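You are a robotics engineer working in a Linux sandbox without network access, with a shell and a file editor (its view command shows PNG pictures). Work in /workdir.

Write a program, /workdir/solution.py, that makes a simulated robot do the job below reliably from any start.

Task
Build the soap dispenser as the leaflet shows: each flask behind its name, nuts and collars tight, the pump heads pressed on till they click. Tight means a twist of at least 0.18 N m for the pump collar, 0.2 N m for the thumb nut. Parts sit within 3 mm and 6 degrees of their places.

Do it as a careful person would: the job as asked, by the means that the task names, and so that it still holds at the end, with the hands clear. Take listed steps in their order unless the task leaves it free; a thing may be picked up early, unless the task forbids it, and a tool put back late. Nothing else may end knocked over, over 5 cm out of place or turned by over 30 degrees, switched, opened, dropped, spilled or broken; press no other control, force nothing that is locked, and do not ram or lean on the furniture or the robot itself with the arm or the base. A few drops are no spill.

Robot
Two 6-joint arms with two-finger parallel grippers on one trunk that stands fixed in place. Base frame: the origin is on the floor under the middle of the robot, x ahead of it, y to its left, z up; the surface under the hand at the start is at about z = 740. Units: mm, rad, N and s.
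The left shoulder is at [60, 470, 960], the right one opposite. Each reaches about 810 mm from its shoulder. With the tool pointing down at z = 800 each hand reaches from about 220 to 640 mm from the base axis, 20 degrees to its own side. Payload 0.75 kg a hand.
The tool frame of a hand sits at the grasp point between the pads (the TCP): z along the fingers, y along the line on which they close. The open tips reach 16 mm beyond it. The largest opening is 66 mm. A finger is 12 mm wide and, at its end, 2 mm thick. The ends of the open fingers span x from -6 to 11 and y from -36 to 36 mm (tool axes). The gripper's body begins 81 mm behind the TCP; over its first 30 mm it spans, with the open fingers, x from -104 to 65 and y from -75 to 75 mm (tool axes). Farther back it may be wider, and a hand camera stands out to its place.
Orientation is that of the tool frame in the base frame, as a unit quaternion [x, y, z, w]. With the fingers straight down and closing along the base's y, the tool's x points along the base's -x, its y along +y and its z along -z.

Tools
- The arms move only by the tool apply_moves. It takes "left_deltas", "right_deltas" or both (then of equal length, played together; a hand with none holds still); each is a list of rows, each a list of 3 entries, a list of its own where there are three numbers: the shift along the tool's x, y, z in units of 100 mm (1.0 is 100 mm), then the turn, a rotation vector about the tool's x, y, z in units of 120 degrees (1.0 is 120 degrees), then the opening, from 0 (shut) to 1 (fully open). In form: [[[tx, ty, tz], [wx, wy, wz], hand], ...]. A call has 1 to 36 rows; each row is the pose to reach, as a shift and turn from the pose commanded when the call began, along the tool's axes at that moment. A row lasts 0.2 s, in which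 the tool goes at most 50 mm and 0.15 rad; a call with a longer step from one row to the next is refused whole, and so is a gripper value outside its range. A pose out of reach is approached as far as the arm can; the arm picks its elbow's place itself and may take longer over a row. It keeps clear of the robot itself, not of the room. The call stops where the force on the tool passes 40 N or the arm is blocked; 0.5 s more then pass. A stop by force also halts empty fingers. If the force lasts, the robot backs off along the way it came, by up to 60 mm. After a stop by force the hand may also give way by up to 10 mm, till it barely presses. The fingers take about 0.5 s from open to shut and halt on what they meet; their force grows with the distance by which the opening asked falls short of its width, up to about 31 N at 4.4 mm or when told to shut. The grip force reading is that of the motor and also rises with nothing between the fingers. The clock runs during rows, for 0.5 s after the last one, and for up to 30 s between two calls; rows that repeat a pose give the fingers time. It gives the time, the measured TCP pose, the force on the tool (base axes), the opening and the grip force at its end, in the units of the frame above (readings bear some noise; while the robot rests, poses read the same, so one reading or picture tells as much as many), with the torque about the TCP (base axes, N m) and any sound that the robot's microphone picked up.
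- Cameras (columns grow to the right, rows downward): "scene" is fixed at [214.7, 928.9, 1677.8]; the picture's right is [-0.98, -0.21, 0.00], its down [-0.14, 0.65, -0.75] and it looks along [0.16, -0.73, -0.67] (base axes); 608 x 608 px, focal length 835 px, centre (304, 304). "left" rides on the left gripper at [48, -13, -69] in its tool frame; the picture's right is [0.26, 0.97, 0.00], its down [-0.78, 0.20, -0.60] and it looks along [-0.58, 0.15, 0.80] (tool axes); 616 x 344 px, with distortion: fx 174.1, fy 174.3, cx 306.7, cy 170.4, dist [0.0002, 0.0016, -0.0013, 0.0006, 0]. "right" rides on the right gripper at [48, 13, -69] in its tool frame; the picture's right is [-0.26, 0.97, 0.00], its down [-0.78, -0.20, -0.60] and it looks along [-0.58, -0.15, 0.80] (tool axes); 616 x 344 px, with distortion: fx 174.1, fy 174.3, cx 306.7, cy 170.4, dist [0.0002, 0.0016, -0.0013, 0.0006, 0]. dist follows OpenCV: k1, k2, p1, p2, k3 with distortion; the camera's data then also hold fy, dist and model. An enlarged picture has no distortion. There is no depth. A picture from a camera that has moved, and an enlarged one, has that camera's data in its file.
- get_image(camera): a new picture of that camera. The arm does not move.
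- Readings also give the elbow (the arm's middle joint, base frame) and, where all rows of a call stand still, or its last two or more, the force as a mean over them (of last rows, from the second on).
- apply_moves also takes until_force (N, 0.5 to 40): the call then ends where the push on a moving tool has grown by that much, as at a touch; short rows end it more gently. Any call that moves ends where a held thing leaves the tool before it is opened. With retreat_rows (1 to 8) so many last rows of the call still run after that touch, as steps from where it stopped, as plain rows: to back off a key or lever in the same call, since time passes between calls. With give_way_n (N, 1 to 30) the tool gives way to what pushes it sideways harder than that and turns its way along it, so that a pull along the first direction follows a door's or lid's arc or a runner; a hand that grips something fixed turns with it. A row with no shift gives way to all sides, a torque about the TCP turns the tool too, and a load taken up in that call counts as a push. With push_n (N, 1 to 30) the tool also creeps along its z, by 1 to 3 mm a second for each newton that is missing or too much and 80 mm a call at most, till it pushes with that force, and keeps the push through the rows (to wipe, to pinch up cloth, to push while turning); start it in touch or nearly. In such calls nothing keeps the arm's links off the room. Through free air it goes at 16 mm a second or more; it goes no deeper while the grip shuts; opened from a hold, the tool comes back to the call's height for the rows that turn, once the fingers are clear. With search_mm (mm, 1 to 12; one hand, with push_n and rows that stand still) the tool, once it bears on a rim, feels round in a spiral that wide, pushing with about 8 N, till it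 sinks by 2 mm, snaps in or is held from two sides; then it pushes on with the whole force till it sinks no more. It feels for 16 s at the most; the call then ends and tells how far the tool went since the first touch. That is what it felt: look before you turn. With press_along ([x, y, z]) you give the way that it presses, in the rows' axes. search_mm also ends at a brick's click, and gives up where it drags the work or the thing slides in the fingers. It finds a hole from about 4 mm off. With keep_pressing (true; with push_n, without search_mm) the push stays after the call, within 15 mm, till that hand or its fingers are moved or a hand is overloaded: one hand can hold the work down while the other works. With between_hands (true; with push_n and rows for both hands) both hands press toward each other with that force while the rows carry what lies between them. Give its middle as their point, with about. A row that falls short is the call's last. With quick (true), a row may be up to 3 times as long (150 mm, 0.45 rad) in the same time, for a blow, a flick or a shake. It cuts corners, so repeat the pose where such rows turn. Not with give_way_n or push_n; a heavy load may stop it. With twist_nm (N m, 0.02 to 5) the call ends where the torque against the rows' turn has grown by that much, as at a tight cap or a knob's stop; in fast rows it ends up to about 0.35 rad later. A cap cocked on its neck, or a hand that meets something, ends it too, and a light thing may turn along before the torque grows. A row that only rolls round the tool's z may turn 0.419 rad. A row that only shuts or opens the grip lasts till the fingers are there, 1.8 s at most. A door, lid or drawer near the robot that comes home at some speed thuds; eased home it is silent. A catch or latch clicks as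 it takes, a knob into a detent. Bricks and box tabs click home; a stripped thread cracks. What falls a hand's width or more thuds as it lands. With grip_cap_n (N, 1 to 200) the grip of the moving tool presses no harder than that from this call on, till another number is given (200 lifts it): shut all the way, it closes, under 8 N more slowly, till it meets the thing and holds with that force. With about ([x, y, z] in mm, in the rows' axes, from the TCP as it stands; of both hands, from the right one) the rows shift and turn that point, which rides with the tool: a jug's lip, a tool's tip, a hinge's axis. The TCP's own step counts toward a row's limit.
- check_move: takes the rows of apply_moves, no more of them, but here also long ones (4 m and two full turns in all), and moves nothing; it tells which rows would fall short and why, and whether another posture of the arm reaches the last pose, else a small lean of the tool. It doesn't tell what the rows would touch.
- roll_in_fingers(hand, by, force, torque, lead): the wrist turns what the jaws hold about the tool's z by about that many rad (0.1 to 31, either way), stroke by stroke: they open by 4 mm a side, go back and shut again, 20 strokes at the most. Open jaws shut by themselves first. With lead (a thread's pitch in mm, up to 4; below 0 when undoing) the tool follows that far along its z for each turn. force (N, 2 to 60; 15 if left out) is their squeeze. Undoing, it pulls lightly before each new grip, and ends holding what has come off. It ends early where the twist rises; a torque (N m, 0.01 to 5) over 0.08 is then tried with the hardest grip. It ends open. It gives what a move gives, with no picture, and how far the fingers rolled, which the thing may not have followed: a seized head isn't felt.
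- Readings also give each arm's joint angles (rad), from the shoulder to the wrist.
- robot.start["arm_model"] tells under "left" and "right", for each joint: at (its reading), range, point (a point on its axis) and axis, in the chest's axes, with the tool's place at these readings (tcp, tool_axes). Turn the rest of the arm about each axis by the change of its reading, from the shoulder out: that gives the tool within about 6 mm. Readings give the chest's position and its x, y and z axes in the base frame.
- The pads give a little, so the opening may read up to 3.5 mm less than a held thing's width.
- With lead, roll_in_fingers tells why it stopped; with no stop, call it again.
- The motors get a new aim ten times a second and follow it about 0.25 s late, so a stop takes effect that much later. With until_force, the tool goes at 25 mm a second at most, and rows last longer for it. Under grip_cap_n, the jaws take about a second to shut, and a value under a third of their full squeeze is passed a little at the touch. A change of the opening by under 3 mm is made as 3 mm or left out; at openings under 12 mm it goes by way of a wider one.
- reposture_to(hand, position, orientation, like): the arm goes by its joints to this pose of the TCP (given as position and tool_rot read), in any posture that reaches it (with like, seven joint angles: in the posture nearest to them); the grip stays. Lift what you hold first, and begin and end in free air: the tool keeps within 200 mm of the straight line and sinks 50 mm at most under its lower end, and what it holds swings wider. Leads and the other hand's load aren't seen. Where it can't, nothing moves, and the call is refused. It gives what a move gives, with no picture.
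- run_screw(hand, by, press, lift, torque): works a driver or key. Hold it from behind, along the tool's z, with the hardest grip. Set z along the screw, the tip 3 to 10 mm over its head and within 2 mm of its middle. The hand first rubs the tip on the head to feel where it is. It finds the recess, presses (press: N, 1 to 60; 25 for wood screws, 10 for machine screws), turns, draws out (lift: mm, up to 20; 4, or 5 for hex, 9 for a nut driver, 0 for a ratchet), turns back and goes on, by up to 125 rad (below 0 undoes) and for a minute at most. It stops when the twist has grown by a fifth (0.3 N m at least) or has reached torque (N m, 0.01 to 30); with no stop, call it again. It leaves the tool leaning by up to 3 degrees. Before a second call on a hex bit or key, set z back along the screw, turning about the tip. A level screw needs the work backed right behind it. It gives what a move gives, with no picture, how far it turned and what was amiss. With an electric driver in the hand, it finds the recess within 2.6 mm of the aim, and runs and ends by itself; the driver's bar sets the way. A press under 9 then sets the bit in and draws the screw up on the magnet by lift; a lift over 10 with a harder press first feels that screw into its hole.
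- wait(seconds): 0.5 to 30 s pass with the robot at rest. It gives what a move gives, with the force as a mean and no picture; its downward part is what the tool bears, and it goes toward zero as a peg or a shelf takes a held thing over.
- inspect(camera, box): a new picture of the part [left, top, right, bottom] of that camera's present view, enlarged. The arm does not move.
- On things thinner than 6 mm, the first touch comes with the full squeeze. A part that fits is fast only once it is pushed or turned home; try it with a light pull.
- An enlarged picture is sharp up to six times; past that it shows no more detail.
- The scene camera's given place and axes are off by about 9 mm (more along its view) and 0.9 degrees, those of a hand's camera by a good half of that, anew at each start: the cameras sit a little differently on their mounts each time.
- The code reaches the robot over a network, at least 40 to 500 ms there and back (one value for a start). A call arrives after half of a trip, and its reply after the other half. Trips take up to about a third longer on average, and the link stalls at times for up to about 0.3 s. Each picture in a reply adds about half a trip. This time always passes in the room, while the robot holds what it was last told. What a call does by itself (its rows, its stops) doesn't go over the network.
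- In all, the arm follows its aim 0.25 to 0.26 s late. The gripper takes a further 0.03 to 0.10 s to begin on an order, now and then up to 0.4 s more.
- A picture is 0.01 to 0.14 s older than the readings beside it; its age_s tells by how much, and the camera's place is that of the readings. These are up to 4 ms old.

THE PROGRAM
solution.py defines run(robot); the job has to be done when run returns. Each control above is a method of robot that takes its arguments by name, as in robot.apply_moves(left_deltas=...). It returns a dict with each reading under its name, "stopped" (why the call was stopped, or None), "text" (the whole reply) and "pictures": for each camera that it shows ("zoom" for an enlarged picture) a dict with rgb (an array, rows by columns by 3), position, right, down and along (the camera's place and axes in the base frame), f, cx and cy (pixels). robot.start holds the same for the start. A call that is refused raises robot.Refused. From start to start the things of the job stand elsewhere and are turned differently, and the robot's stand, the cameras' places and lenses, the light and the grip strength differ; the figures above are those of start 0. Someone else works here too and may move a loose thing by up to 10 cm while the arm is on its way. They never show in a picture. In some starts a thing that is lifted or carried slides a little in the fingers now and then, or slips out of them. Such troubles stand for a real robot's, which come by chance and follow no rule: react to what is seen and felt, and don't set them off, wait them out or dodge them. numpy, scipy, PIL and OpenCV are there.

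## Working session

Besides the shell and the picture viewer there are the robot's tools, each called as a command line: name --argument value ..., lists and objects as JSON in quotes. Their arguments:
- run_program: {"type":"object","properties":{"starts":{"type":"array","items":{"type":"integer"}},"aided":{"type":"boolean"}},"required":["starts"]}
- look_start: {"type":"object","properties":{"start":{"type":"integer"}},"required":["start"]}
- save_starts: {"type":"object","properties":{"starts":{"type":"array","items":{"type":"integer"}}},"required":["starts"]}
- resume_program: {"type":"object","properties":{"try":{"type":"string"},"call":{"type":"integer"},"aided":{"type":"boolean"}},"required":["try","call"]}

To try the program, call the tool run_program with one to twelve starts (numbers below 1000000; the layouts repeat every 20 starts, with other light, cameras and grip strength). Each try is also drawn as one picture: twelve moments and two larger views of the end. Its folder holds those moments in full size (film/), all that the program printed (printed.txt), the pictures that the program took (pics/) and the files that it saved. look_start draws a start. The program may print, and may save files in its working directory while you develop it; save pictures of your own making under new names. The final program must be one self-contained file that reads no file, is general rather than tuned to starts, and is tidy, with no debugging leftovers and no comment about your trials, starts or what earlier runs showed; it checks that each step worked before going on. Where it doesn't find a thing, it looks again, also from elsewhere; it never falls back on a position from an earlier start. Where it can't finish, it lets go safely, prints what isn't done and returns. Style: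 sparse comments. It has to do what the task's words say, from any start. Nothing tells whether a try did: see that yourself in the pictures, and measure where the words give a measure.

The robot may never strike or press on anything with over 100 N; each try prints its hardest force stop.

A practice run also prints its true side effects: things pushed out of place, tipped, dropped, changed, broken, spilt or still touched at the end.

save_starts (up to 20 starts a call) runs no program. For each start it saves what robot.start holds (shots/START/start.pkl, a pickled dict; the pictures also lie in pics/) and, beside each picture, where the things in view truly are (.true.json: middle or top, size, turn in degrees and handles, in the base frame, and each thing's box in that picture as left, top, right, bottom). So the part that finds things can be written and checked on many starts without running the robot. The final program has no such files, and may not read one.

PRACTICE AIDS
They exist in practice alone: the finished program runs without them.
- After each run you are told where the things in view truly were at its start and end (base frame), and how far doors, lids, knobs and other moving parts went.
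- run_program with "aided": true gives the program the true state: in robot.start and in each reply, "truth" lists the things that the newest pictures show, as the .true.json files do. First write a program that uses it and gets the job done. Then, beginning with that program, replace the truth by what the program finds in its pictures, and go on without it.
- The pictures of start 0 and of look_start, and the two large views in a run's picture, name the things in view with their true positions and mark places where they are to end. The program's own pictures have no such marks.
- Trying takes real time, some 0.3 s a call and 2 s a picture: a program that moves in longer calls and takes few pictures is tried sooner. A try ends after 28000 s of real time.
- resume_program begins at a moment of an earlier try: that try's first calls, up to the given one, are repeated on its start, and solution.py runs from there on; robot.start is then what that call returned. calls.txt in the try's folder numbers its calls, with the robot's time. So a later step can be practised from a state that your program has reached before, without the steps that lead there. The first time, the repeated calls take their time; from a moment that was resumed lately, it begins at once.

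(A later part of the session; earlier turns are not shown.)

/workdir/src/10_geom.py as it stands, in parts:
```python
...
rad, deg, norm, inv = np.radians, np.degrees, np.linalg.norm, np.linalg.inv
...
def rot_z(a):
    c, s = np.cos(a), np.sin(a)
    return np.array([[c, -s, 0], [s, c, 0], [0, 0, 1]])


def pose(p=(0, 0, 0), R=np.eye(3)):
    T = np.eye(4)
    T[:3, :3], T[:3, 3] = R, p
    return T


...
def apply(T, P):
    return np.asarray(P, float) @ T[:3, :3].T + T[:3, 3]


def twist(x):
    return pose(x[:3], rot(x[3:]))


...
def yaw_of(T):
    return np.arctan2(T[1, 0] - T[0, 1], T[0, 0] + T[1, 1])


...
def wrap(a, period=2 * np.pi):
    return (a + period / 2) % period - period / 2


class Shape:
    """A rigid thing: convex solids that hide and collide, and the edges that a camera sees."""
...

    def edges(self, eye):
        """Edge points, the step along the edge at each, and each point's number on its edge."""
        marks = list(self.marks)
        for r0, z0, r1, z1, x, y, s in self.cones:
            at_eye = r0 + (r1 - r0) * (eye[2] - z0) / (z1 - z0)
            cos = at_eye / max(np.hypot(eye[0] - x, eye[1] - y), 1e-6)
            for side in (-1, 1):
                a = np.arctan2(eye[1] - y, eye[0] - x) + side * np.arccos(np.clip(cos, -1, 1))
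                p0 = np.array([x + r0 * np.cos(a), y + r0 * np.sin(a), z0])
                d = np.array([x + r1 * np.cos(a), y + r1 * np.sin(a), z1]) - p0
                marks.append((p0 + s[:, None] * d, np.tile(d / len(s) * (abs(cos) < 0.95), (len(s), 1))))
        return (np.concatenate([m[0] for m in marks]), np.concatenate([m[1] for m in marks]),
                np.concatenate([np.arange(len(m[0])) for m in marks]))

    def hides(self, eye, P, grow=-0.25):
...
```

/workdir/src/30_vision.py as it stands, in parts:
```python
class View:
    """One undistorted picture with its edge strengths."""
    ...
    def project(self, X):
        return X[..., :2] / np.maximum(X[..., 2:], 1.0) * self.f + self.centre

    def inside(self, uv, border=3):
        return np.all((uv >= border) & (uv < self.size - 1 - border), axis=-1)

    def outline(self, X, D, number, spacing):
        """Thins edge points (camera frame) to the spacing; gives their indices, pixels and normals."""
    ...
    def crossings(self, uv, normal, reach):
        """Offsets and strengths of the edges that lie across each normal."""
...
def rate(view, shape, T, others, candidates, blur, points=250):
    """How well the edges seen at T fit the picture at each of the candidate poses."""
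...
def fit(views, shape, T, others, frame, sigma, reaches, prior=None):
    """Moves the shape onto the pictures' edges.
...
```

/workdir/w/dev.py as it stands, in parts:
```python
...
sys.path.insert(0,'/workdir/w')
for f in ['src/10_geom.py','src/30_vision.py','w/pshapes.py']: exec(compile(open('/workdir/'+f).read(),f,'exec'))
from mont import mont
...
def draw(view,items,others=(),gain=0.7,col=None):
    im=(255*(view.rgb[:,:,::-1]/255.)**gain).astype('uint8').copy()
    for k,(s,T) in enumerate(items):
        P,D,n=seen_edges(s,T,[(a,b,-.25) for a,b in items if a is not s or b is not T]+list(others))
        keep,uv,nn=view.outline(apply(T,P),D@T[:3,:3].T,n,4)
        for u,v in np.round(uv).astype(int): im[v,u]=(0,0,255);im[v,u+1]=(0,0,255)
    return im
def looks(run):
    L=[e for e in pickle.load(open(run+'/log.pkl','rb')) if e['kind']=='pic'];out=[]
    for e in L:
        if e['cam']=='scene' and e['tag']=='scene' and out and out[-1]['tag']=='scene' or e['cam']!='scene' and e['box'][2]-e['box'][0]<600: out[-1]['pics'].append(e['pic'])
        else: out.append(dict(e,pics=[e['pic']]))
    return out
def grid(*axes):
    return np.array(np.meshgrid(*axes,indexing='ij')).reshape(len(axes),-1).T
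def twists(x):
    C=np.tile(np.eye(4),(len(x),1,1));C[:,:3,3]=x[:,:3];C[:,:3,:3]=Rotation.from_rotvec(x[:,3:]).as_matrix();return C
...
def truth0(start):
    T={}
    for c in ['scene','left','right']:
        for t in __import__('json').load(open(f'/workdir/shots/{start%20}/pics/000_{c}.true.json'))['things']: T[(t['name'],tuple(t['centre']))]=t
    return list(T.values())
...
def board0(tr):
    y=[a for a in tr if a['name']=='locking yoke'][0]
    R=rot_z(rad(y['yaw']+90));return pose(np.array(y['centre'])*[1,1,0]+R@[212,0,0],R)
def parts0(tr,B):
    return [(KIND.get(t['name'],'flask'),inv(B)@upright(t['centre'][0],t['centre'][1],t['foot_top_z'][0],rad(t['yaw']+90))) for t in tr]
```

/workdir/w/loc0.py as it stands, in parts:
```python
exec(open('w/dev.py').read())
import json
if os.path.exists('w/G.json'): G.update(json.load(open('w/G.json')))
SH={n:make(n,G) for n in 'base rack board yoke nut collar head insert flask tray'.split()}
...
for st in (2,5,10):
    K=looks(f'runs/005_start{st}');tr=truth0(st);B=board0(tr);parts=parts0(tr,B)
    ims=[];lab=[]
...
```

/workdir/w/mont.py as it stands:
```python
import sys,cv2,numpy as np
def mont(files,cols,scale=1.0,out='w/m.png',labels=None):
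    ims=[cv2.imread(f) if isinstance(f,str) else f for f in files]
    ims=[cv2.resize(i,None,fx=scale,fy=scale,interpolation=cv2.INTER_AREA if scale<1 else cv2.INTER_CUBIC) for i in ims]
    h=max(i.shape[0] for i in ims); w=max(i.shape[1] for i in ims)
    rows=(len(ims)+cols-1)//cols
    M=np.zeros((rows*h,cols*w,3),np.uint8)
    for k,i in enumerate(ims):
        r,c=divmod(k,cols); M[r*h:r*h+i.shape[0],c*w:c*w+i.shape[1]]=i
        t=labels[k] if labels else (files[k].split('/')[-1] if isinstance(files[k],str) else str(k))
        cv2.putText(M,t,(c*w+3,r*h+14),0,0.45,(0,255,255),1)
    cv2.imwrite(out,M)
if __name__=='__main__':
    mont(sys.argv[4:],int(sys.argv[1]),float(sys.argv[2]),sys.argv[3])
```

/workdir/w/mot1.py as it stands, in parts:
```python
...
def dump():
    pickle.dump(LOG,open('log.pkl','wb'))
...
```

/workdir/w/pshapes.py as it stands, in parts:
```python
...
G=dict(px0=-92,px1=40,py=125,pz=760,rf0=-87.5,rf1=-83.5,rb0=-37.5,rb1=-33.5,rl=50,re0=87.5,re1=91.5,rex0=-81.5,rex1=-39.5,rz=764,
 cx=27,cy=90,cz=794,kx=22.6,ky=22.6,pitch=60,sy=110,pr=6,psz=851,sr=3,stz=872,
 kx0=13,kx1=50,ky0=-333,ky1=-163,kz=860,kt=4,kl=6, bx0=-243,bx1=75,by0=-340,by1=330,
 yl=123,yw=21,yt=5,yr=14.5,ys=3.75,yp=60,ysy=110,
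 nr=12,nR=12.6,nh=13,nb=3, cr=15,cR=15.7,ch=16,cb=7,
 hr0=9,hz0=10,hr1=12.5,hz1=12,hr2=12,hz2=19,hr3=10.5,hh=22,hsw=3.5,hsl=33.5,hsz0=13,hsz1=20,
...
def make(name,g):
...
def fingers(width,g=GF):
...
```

View /workdir/w/m10.png

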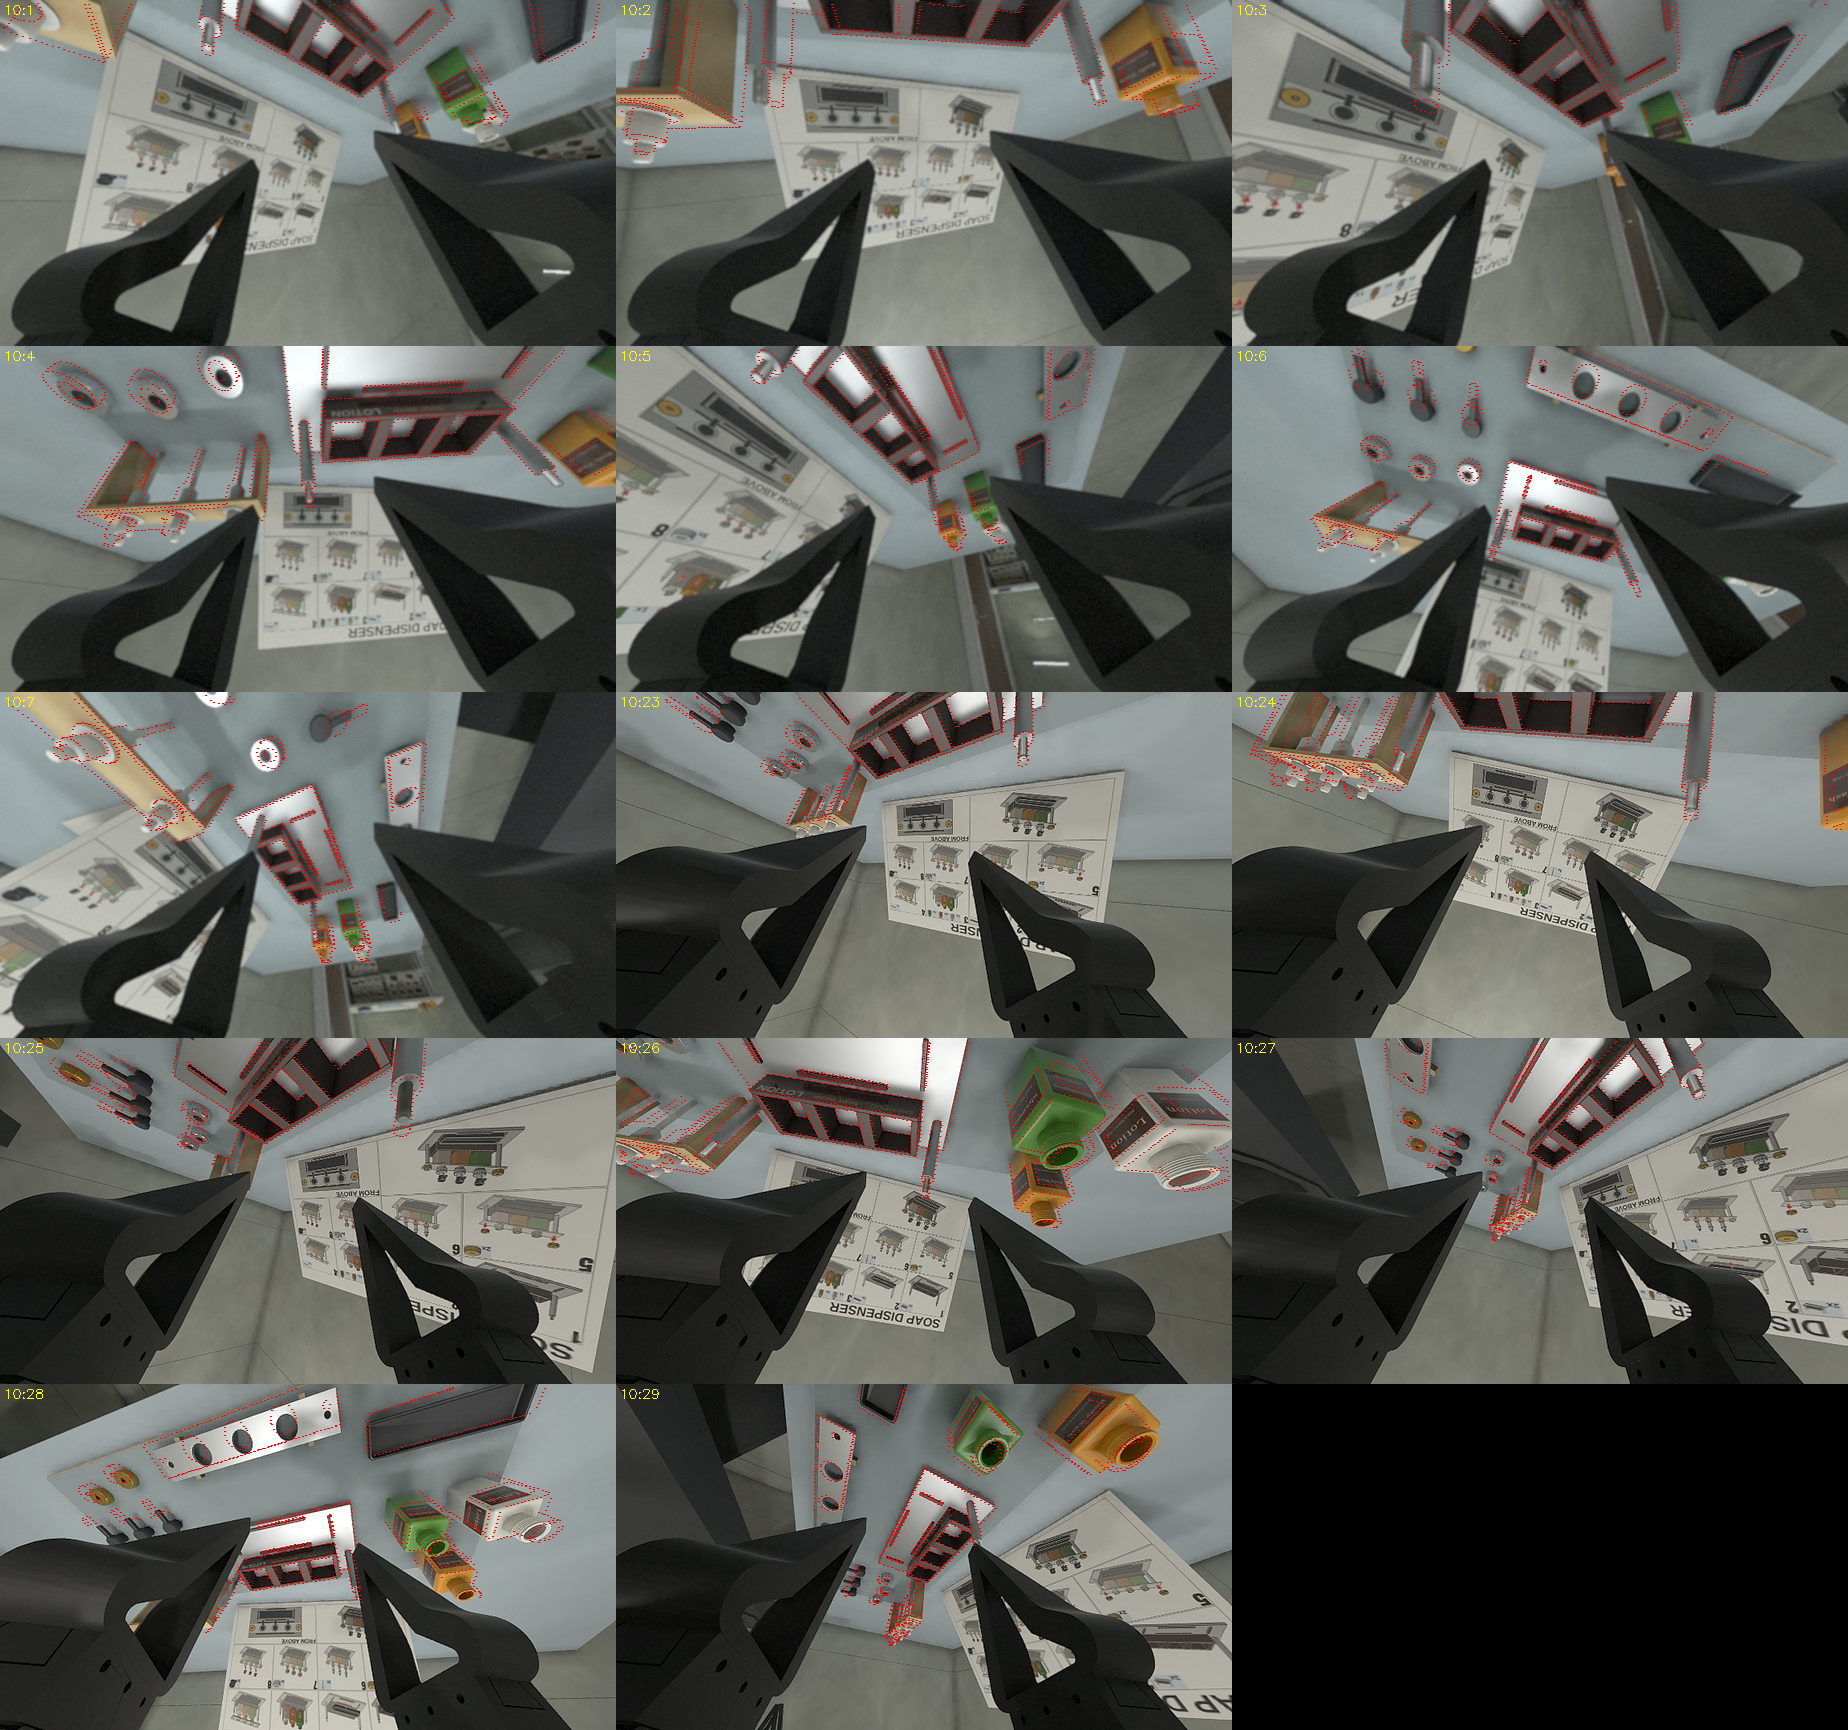

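```bash
cd /workdir; python3 - <<'E'
s=open('src/10_geom.py').read()
s=s.replace('''    def edges(self, eye):''','''    def add(self, other, T):
        """Takes in another shape that stands upright at T."""
        R, p = T[:3, :3], T[:3, 3]
        for planes, ball in zip(other.solids, other.balls):
            normals = planes[:, :3] @ R.T
            self.solids.append(np.c_[normals, planes[:, 3] + normals @ p])
            self.balls.append(np.r_[apply(T, ball[:3]), ball[3]])
        self.marks += [(apply(T, P), D @ R.T) for P, D in other.marks]
        for r0, z0, r1, z1, x, y, s in other.cones:
            x, y, z = apply(T, (x, y, (z0 + z1) / 2))
            self.cones.append((r0, z - (z1 - z0) / 2, r1, z + (z1 - z0) / 2, x, y, s))
        return self

    def edges(self, eye):''')
open('src/10_geom.py','w').write(s)
E
cat > w/ba.py <<'E'
exec(open('w/dev.py').read())
import json
if os.path.exists('w/G.json'): G.update(json.load(open('w/G.json')))
exec(open('w/baset.py').read())
NAMES='base rack yoke nut collar head insert flask tray'.split()
FING=fingers(66)
state=pickle.load(open('w/ba.pkl','rb')) if os.path.exists('w/ba.pkl') else {}
D={}
for st in STARTS:
    K=[k for k in looks(f'runs/005_start{st}') if k['tag'] not in('grip','fing')];tr=truth0(st)
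    S=state.setdefault(st,{})
    if 'B' not in S: S['B']=board0(tr);S['parts']=parts0(tr,S['B']);S['T']={};S['f']={'left':0,'right':0,'scene':0}
    S['W']=[T for n,T in parts0(tr,np.eye(4))]
    for k in K:
        k['V']=[View(p) for p in k['pics']]
        for v in k['V']: v.f0=v.f;v.rgb=v.rgb;v.tone=v.tone.astype(np.float16)
        del k['pics']
        k['occ']=[] if k['cam']=='scene' else [(FING,inv(k['V'][0].read)@k['T'],2.5)]
    D[st]=K
class Warm:
    def __init__(s,V): s.V=V
    def __enter__(s):
        for v in s.V: v.tone=v.tone.astype(np.float32)
    def __exit__(s,*a):
        for v in s.V: v.tone=v.tone.astype(np.float16);v.fields={}
def merged(SH,parts):
    m=Shape(1).add(SH['base'],np.eye(4)).add(SH['rack'],np.eye(4))
    for n,T in parts: m.add(SH[n],T)
    return m
SH={n:make(n,G) for n in NAMES}
for st,K in D.items():
    S=state[st];M=merged(SH,S['parts'])
    for i,k in enumerate(K):
        if i in S['T'] and S.get('share',{}).get(i,0)>REDO: continue
        V=k['V'];T=inv(V[0].read)@S['B']
        with Warm(V):
            sc=k['cam']=='scene';z=V[0].f/175
            best=None
            near=[j for j in S['T'] if j!=i and K[j]['cam']==k['cam'] and S.get('share',{}).get(j,0)>REDO]
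            inits=[T]
            if near and not sc:
                j=min(near,key=lambda j:norm(K[j]['q']-k['q']));inits.append(S['T'][j]@inv(S['B'])@K[j]['V'][0].read@T)
            for T in inits:
                C=twists(np.c_[np.zeros((13**3,3)),rad(grid(*[np.arange(-6,7.)]*3))*([.25,.25,.25] if sc else 1)])@T
                s=rate(V[0],M,T,k['occ'],C,8 if sc else 2.5,400)
                for j in np.argsort(-s)[:3]:
                    f=fit(V,M,C[j],k['occ'],np.eye(4),[15,15,15,.05,.05,.05],np.array([8,6,5,4,3,2,1.2,.7,.5])*(.15 if sc else 1))
                    if best is None or f.share>best.share: best=f
        S['T'][i]=best.T;S.setdefault('share',{})[i]=best.share;print(st,i,k['tag'],'%.2f'%best.share,end='; ',flush=True)
gk=[k for k in G if k not in FIX];gi={k:i for i,k in enumerate(gk)};n=len(gk);idx={}
for st,K in D.items():
    for key,m in [('B',3),('left',1),('right',1),('scene',1)]+[(('p',j),3) for j in range(len(state[st]['parts']))]+[(('c',i),6) for i in range(len(K))]:
        idx[st,key]=np.arange(n,n+m);n+=m
G0=dict(G)
for reach in REACH:
    SH={a:make(a,G) for a in NAMES};eye=np.array([300,200,900.])
    DS={a:[] for a in NAMES}
    for k in gk:
        for a in NAMES:
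            s=make(a,dict(G,**{k:G[k]+1e-4}))
            if s.edges(eye)[0].shape==SH[a].edges(eye)[0].shape and np.abs(s.edges(eye)[0]-SH[a].edges(eye)[0]).max()>1e-7: DS[a].append((k,s))
    H=np.zeros((n,n));b=np.zeros(n)
    for k in gk: H[gi[k],gi[k]]+=1/4;b[gi[k]]+=(G0[k]-G[k])/4
    stat={a:[0,0] for a in NAMES}
    for st,K in D.items():
        S=state[st];M=merged(SH,S['parts'])
        for c in ('left','right','scene'): j=idx[st,c];H[j,j]+=1/FSIG**2;b[j]-=S['f'][c]/FSIG**2
        for j,(a,P) in enumerate(S['parts']):
            Wp=S['B']@P;r=np.r_[(S['W'][j]-Wp)[:2,3],wrap(yaw_of(S['W'][j])-yaw_of(Wp))];R=S['B'][:2,:2]
            J=np.zeros((3,6));J[:2,:2]=R;J[2,2]=1;J[:2,3:5]=np.eye(2);d=R@P[:2,3];J[:2,5]=-d[1],d[0];J[2,5]=1
            w=1/np.array([.35,.35,.006])**2/(1+(r/[1,1,.02])**2);ii=np.r_[idx[st,('p',j)],idx[st,'B']];H[np.ix_(ii,ii)]+=J.T@(J*w[:,None]);b[ii]+=J.T@(w*r)
        for i,k in enumerate(K):
            T=S['T'][i];ii=idx[st,('c',i)];H[ii,ii]+=1/np.array([10,10,10,.05,.05,.05])**2
            for v in k['V']: v.f=v.f0*(1+S['f'][k['cam']])
            fo=to=0
            with Warm(k['V']):
              for j,(a,P) in [(-1,('base',np.eye(4))),(-1,('rack',np.eye(4)))]+list(enumerate(S['parts'])):
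                To=T@P;e=inv(To)[:3,3];p,d,num=SH[a].edges(e);X=apply(To,p)
                vis=np.flatnonzero((X[:,2]>15)&np.any([v.inside(v.project(X)) for v in k['V']],0))
                if not len(vis): continue
                vis=vis[~M.hides(inv(T)[:3,3],apply(P,p[vis]))]
                for o,Tt,gr in k['occ']: vis=vis[~o.hides(inv(Tt)[:3,3],apply(inv(Tt),X[vis]),gr)]
                if not len(vis): continue
                dP=[(s.edges(e)[0]-p)[vis]/1e-4@To[:3,:3].T for kk,s in DS[a]];X=X[vis];d=d[vis]@To[:3,:3].T;num=num[vis];p=p[vis]
                for v in k['V']:
                    keep,uv,nn=v.outline(X,d,num,4)
                    if not len(keep): continue
                    x=X[keep];scale=v.f/x[:,2];floor=np.hypot(.5,.12*scale)
                    wide=np.maximum(reach*scale,1.5);off,stg=v.crossings(uv,nn,int(wide.max()+1.5))
                    mer=np.sqrt(np.minimum(stg,.1)*10)*np.exp(-.5*(off/np.maximum(wide*.5,floor)[:,None])**2);bb=np.arange(len(x)),mer.argmax(1)
                    r=off[bb];w=mer[bb]/(8*floor**2)
                    g=np.c_[nn,-(nn*x[:,:2]).sum(1)/x[:,2]]*scale[:,None]
                    cols=[g,np.cross(x,g),(nn*(uv-v.centre)).sum(1)[:,None]]+[(g*q[keep]).sum(1)[:,None] for q in dP];jj=list(ii)+list(idx[st,k['cam']])+[gi[kk] for kk,s in DS[a]]
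                    if j>=0:
                        gb=g@T[:3,:3];q=p[keep]@P[:3,:3].T;cols+=[gb[:,:2],np.cross(q,gb)[:,2:]];jj+=list(idx[st,('p',j)])
                    J=np.hstack(cols);H[np.ix_(jj,jj)]+=J.T@(J*w[:,None]);b[jj]+=J.T@(w*r)
                    m=((w>0)&(abs(r)<2*floor)).sum();fo+=m;to+=len(r);stat[a][0]+=m;stat[a][1]+=len(r)
            S['share'][i]=fo/to
    x=np.linalg.solve(H,b)*1.4
    for k in gk: G[k]+=x[gi[k]]
    for st,K in D.items():
        S=state[st];d=x[idx[st,'B']];S['B']=pose(S['B'][:3,3]+[d[0],d[1],0],rot_z(d[2])@S['B'][:3,:3])
        for c in ('left','right','scene'): S['f'][c]+=x[idx[st,c]][0]
        for j,(a,P) in enumerate(S['parts']): d=x[idx[st,('p',j)]];S['parts'][j]=a,pose(P[:3,3]+[d[0],d[1],0],rot_z(d[2])@P[:3,:3])
        for i in range(len(K)): S['T'][i]=twist(x[idx[st,('c',i)]])@S['T'][i]
    print(reach,{a:round(v[0]/v[1],2).item() for a,v in stat.items()},flush=True)
sd=np.sqrt(np.diag(inv(H)))
print(' '.join(f'{k}={G[k]:.2f}'+(f'({sd[gi[k]]:.1f})' if sd[gi[k]]>.1 else '') for k in gk))
for st,K in D.items():
    S=state[st];print(st,{c:round(v,4).item() for c,v in S['f'].items()},np.array([S['share'][i] for i in range(len(K))]),[P[:2,3] for a,P in S['parts'] if a in('yoke','insert')])
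json.dump(G,open('w/G.json','w'));pickle.dump(state,open('w/ba.pkl','wb'))
SH={a:make(a,G) for a in NAMES};ims=[];lab=[]
for st,i,j in SHOW:
    k=D[st][i];ims.append(draw(k['V'][j],[(merged(SH,state[st]['parts']),state[st]['T'][i])],k['occ']));lab.append(f'{st}:{i}:{j}')
mont(ims,3,1,'w/m.png',lab)
E
cat > w/baset.py <<'E'
STARTS=(2,5,10);REDO=0.0;FSIG=0.01
FIX=['bx0','bx1','by0','by1','fc','tc','ti','tf','iz0','iz1','hz0','hz1','hz2','fnz']
REACH=[3,3,2.5,2.5,2,2,1.5,1.5,1,1]
SHOW=[(10,3,1),(10,3,3),(10,4,1),(10,4,3),(10,8,2),(10,9,1),(10,11,2),(10,12,2),(10,13,1),(10,14,1),(10,22,1),(10,23,1),(10,23,2),(10,25,1),(10,17,3)]
E
time python3 w/ba.py
```

```text
2 0 scene 0.47; 2 1 base 0.42; 2 2 base 0.44; 2 3 base 0.64; 2 4 base 0.44; 2 5 base 0.56; 2 6 base 0.56; 2 7 base 0.51; 2 8 parts 0.43; 2 9 rack 0.50; 2 10 parts 0.47; 2 11 parts 0.49; 2 12 parts 0.47; 2 13 parts 0.60; 2 14 yoke 0.60; 2 15 base 0.48; 2 16 base 0.39; 2 17 base 0.53; 2 18 base 0.53; 2 19 base 0.54; 2 20 base 0.60; 2 21 base 0.45; 2 22 flask 0.46; 2 23 flask 0.53; 2 24 tray 0.62; 2 25 tray 0.60; 5 0 scene 0.49; 5 1 base 0.40; 5 2 base 0.37; 5 3 base 0.53; 5 4 base 0.39; 5 5 base 0.52; 5 6 base 0.57; 5 7 base 0.44; 5 8 parts 0.40; 5 9 rack 0.39; 5 10 parts 0.44; 5 11 parts 0.42; 5 12 parts 0.39; 5 13 parts 0.60; 5 14 yoke 0.60; 5 15 base 0.46; 5 16 base 0.49; 5 17 base 0.54; 5 18 base 0.50; 5 19 base 0.55; 5 20 base 0.46; 5 21 base 0.52; 5 22 flask 0.49; 5 23 flask 0.53; 5 24 tray 0.50; 5 25 tray 0.63; 10 0 scene 0.38; 10 1 base 0.40; 10 2 base 0.41; 10 3 base 0.57; 10 4 base 0.46; 10 5 base 0.52; 10 6 base 0.59; 10 7 base 0.52; 10 8 parts 0.41; 10 9 rack 0.38; 10 10 parts 0.48; 10 11 parts 0.45; 10 12 parts 0.44; 10 13 parts 0.57; 10 14 yoke 0.60; 10 15 base 0.49; 10 16 base 0.35; 10 17 base 0.57; 10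 18 base 0.44; 10 19 base 0.58; 10 20 base 0.58; 10 21 base 0.50; 10 22 flask 0.51; 10 23 flask 0.55; 10 24 tray 0.65; 10 25 tray 0.67; 3 {'base': 0.57, 'rack': 0.46, 'yoke': 0.55, 'nut': 0.47, 'collar': 0.33, 'head': 0.3, 'insert': 0.34, 'flask': 0.41, 'tray': 0.54}
3 {'base': 0.71, 'rack': 0.48, 'yoke': 0.66, 'nut': 0.55, 'collar': 0.34, 'head': 0.32, 'insert': 0.39, 'flask': 0.47, 'tray': 0.68}
2.5 {'base': 0.77, 'rack': 0.48, 'yoke': 0.73, 'nut': 0.62, 'collar': 0.37, 'head': 0.33, 'insert': 0.44, 'flask': 0.52, 'tray': 0.7}
2.5 {'base': 0.8, 'rack': 0.5, 'yoke': 0.77, 'nut': 0.67, 'collar': 0.4, 'head': 0.34, 'insert': 0.48, 'flask': 0.55, 'tray': 0.71}
2 {'base': 0.83, 'rack': 0.54, 'yoke': 0.81, 'nut': 0.72, 'collar': 0.45, 'head': 0.36, 'insert': 0.54, 'flask': 0.57, 'tray': 0.74}
2 {'base': 0.84, 'rack': 0.61, 'yoke': 0.83, 'nut': 0.74, 'collar': 0.48, 'head': 0.38, 'insert': 0.6, 'flask': 0.58, 'tray': 0.75}
1.5 {'base': 0.86, 'rack': 0.63, 'yoke': 0.84, 'nut': 0.77, 'collar': 0.5, 'head': 0.39, 'insert': 0.65, 'flask': 0.6, 'tray': 0.76}
1.5 {'base': 0.88, 'rack': 0.66, 'yoke': 0.85, 'nut': 0.8, 'collar': 0.53, 'head': 0.4, 'insert': 0.68, 'flask': 0.63, 'tray': 0.77}
1 {'base': 0.89, 'rack': 0.67, 'yoke': 0.86, 'nut': 0.81, 'collar': 0.55, 'head': 0.41, 'insert': 0.7, 'flask': 0.65, 'tray': 0.78}
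1 {'base': 0.89, 'rack': 0.68, 'yoke': 0.86, 'nut': 0.81, 'collar': 0.56, 'head': 0.41, 'insert': 0.72, 'flask': 0.66, 'tray': 0.79}
px0=-89.43 px1=38.36 py=124.26 pz=763.29 rf0=-86.00 rf1=-81.28 rb0=-36.80 rb1=-32.24 rl=49.71 re0=86.34 re1=90.89 rex0=-79.90 rex1=-38.22 rz=767.49 cx=26.51 cy=89.80 cz=798.37 kx=22.97 ky=23.04 pitch=60.04 sy=110.25 pr=5.94 psz=853.21 sr=2.89 stz=871.98 kx0=16.88 kx1=52.49 ky0=-329.91 ky1=-160.69 kz=856.65 kt=4.00 kl=7.22 yl=122.90 yw=20.74 yt=4.70 yr=13.26 ys=3.86 yp=60.07 ysy=110.08 nr=12.64 nR=13.11 nh=12.92 nb=3.17 cr=15.82 cR=16.45 ch=16.10 cb=7.46 hr0=9.37 hr1=12.19 hr2=12.72 hr3=11.07 hh=21.91 hsw=3.15 hsl=34.05 hsz0=14.14 hsz1=20.33 it=2.84 ib=7.78 iz2=101.78 ifr=11.38 iz3=101.70 iu=6.86 iz4=120.01 isr=3.36 ih=125.55 fw=21.66 fz=88.01 fn=11.81 fh=113.57 fb=9.78 ft=11.27 lw=17.56 lz0=43.95 lz1=78.13 tl=84.69 tw=20.60 th=16.41
2 {'left': -0.0028, 'right': -0.0012, 'scene': 0.0015} [0.84 0.89 0.56 0.92 0.88 0.91 0.9  0.86 0.75 0.65 0.53 0.71 0.63 0.74 0.78 0.86 0.51 0.82 0.85 0.85 0.85 0.8  0.74 0.73 0.58 0.81] [array([  34.42, -190.4 ]), array([  34.4 , -245.39]), array([  34.46, -300.35]), array([-205.34,   -0.3 ])]
5 {'left': -0.0036, 'right': -0.0001, 'scene': 0.0008} [0.77 0.9  0.5  0.87 0.85 0.93 0.91 0.86 0.9  0.84 0.59 0.65 0.28 0.69 0.82 0.84 0.4  0.89 0.87 0.89 0.9  0.84 0.82 0.79 0.65 0.79] [array([  35.6, -190.1]), array([  35.78, -245.56]), array([  35.63, -300.87]), array([-205.27,    0.15])]
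10 {'left': -0.0028, 'right': -0.0009, 'scene': 0.0223} [0.59 0.87 0.53 0.87 0.84 0.88 0.86 0.79 0.67 0.71 0.51 0.59 0.62 0.69 0.74 0.87 0.73 0.84 0.84 0.85 0.9  0.81 0.45 0.78 0.85 0.83] [array([  33.78, -190.32]), array([  34.51, -245.18]), array([  34.18, -300.07]), array([-205.21,    0.29])]
real	3m46.841s
user	4m6.385s
sys	0m1.307s
```

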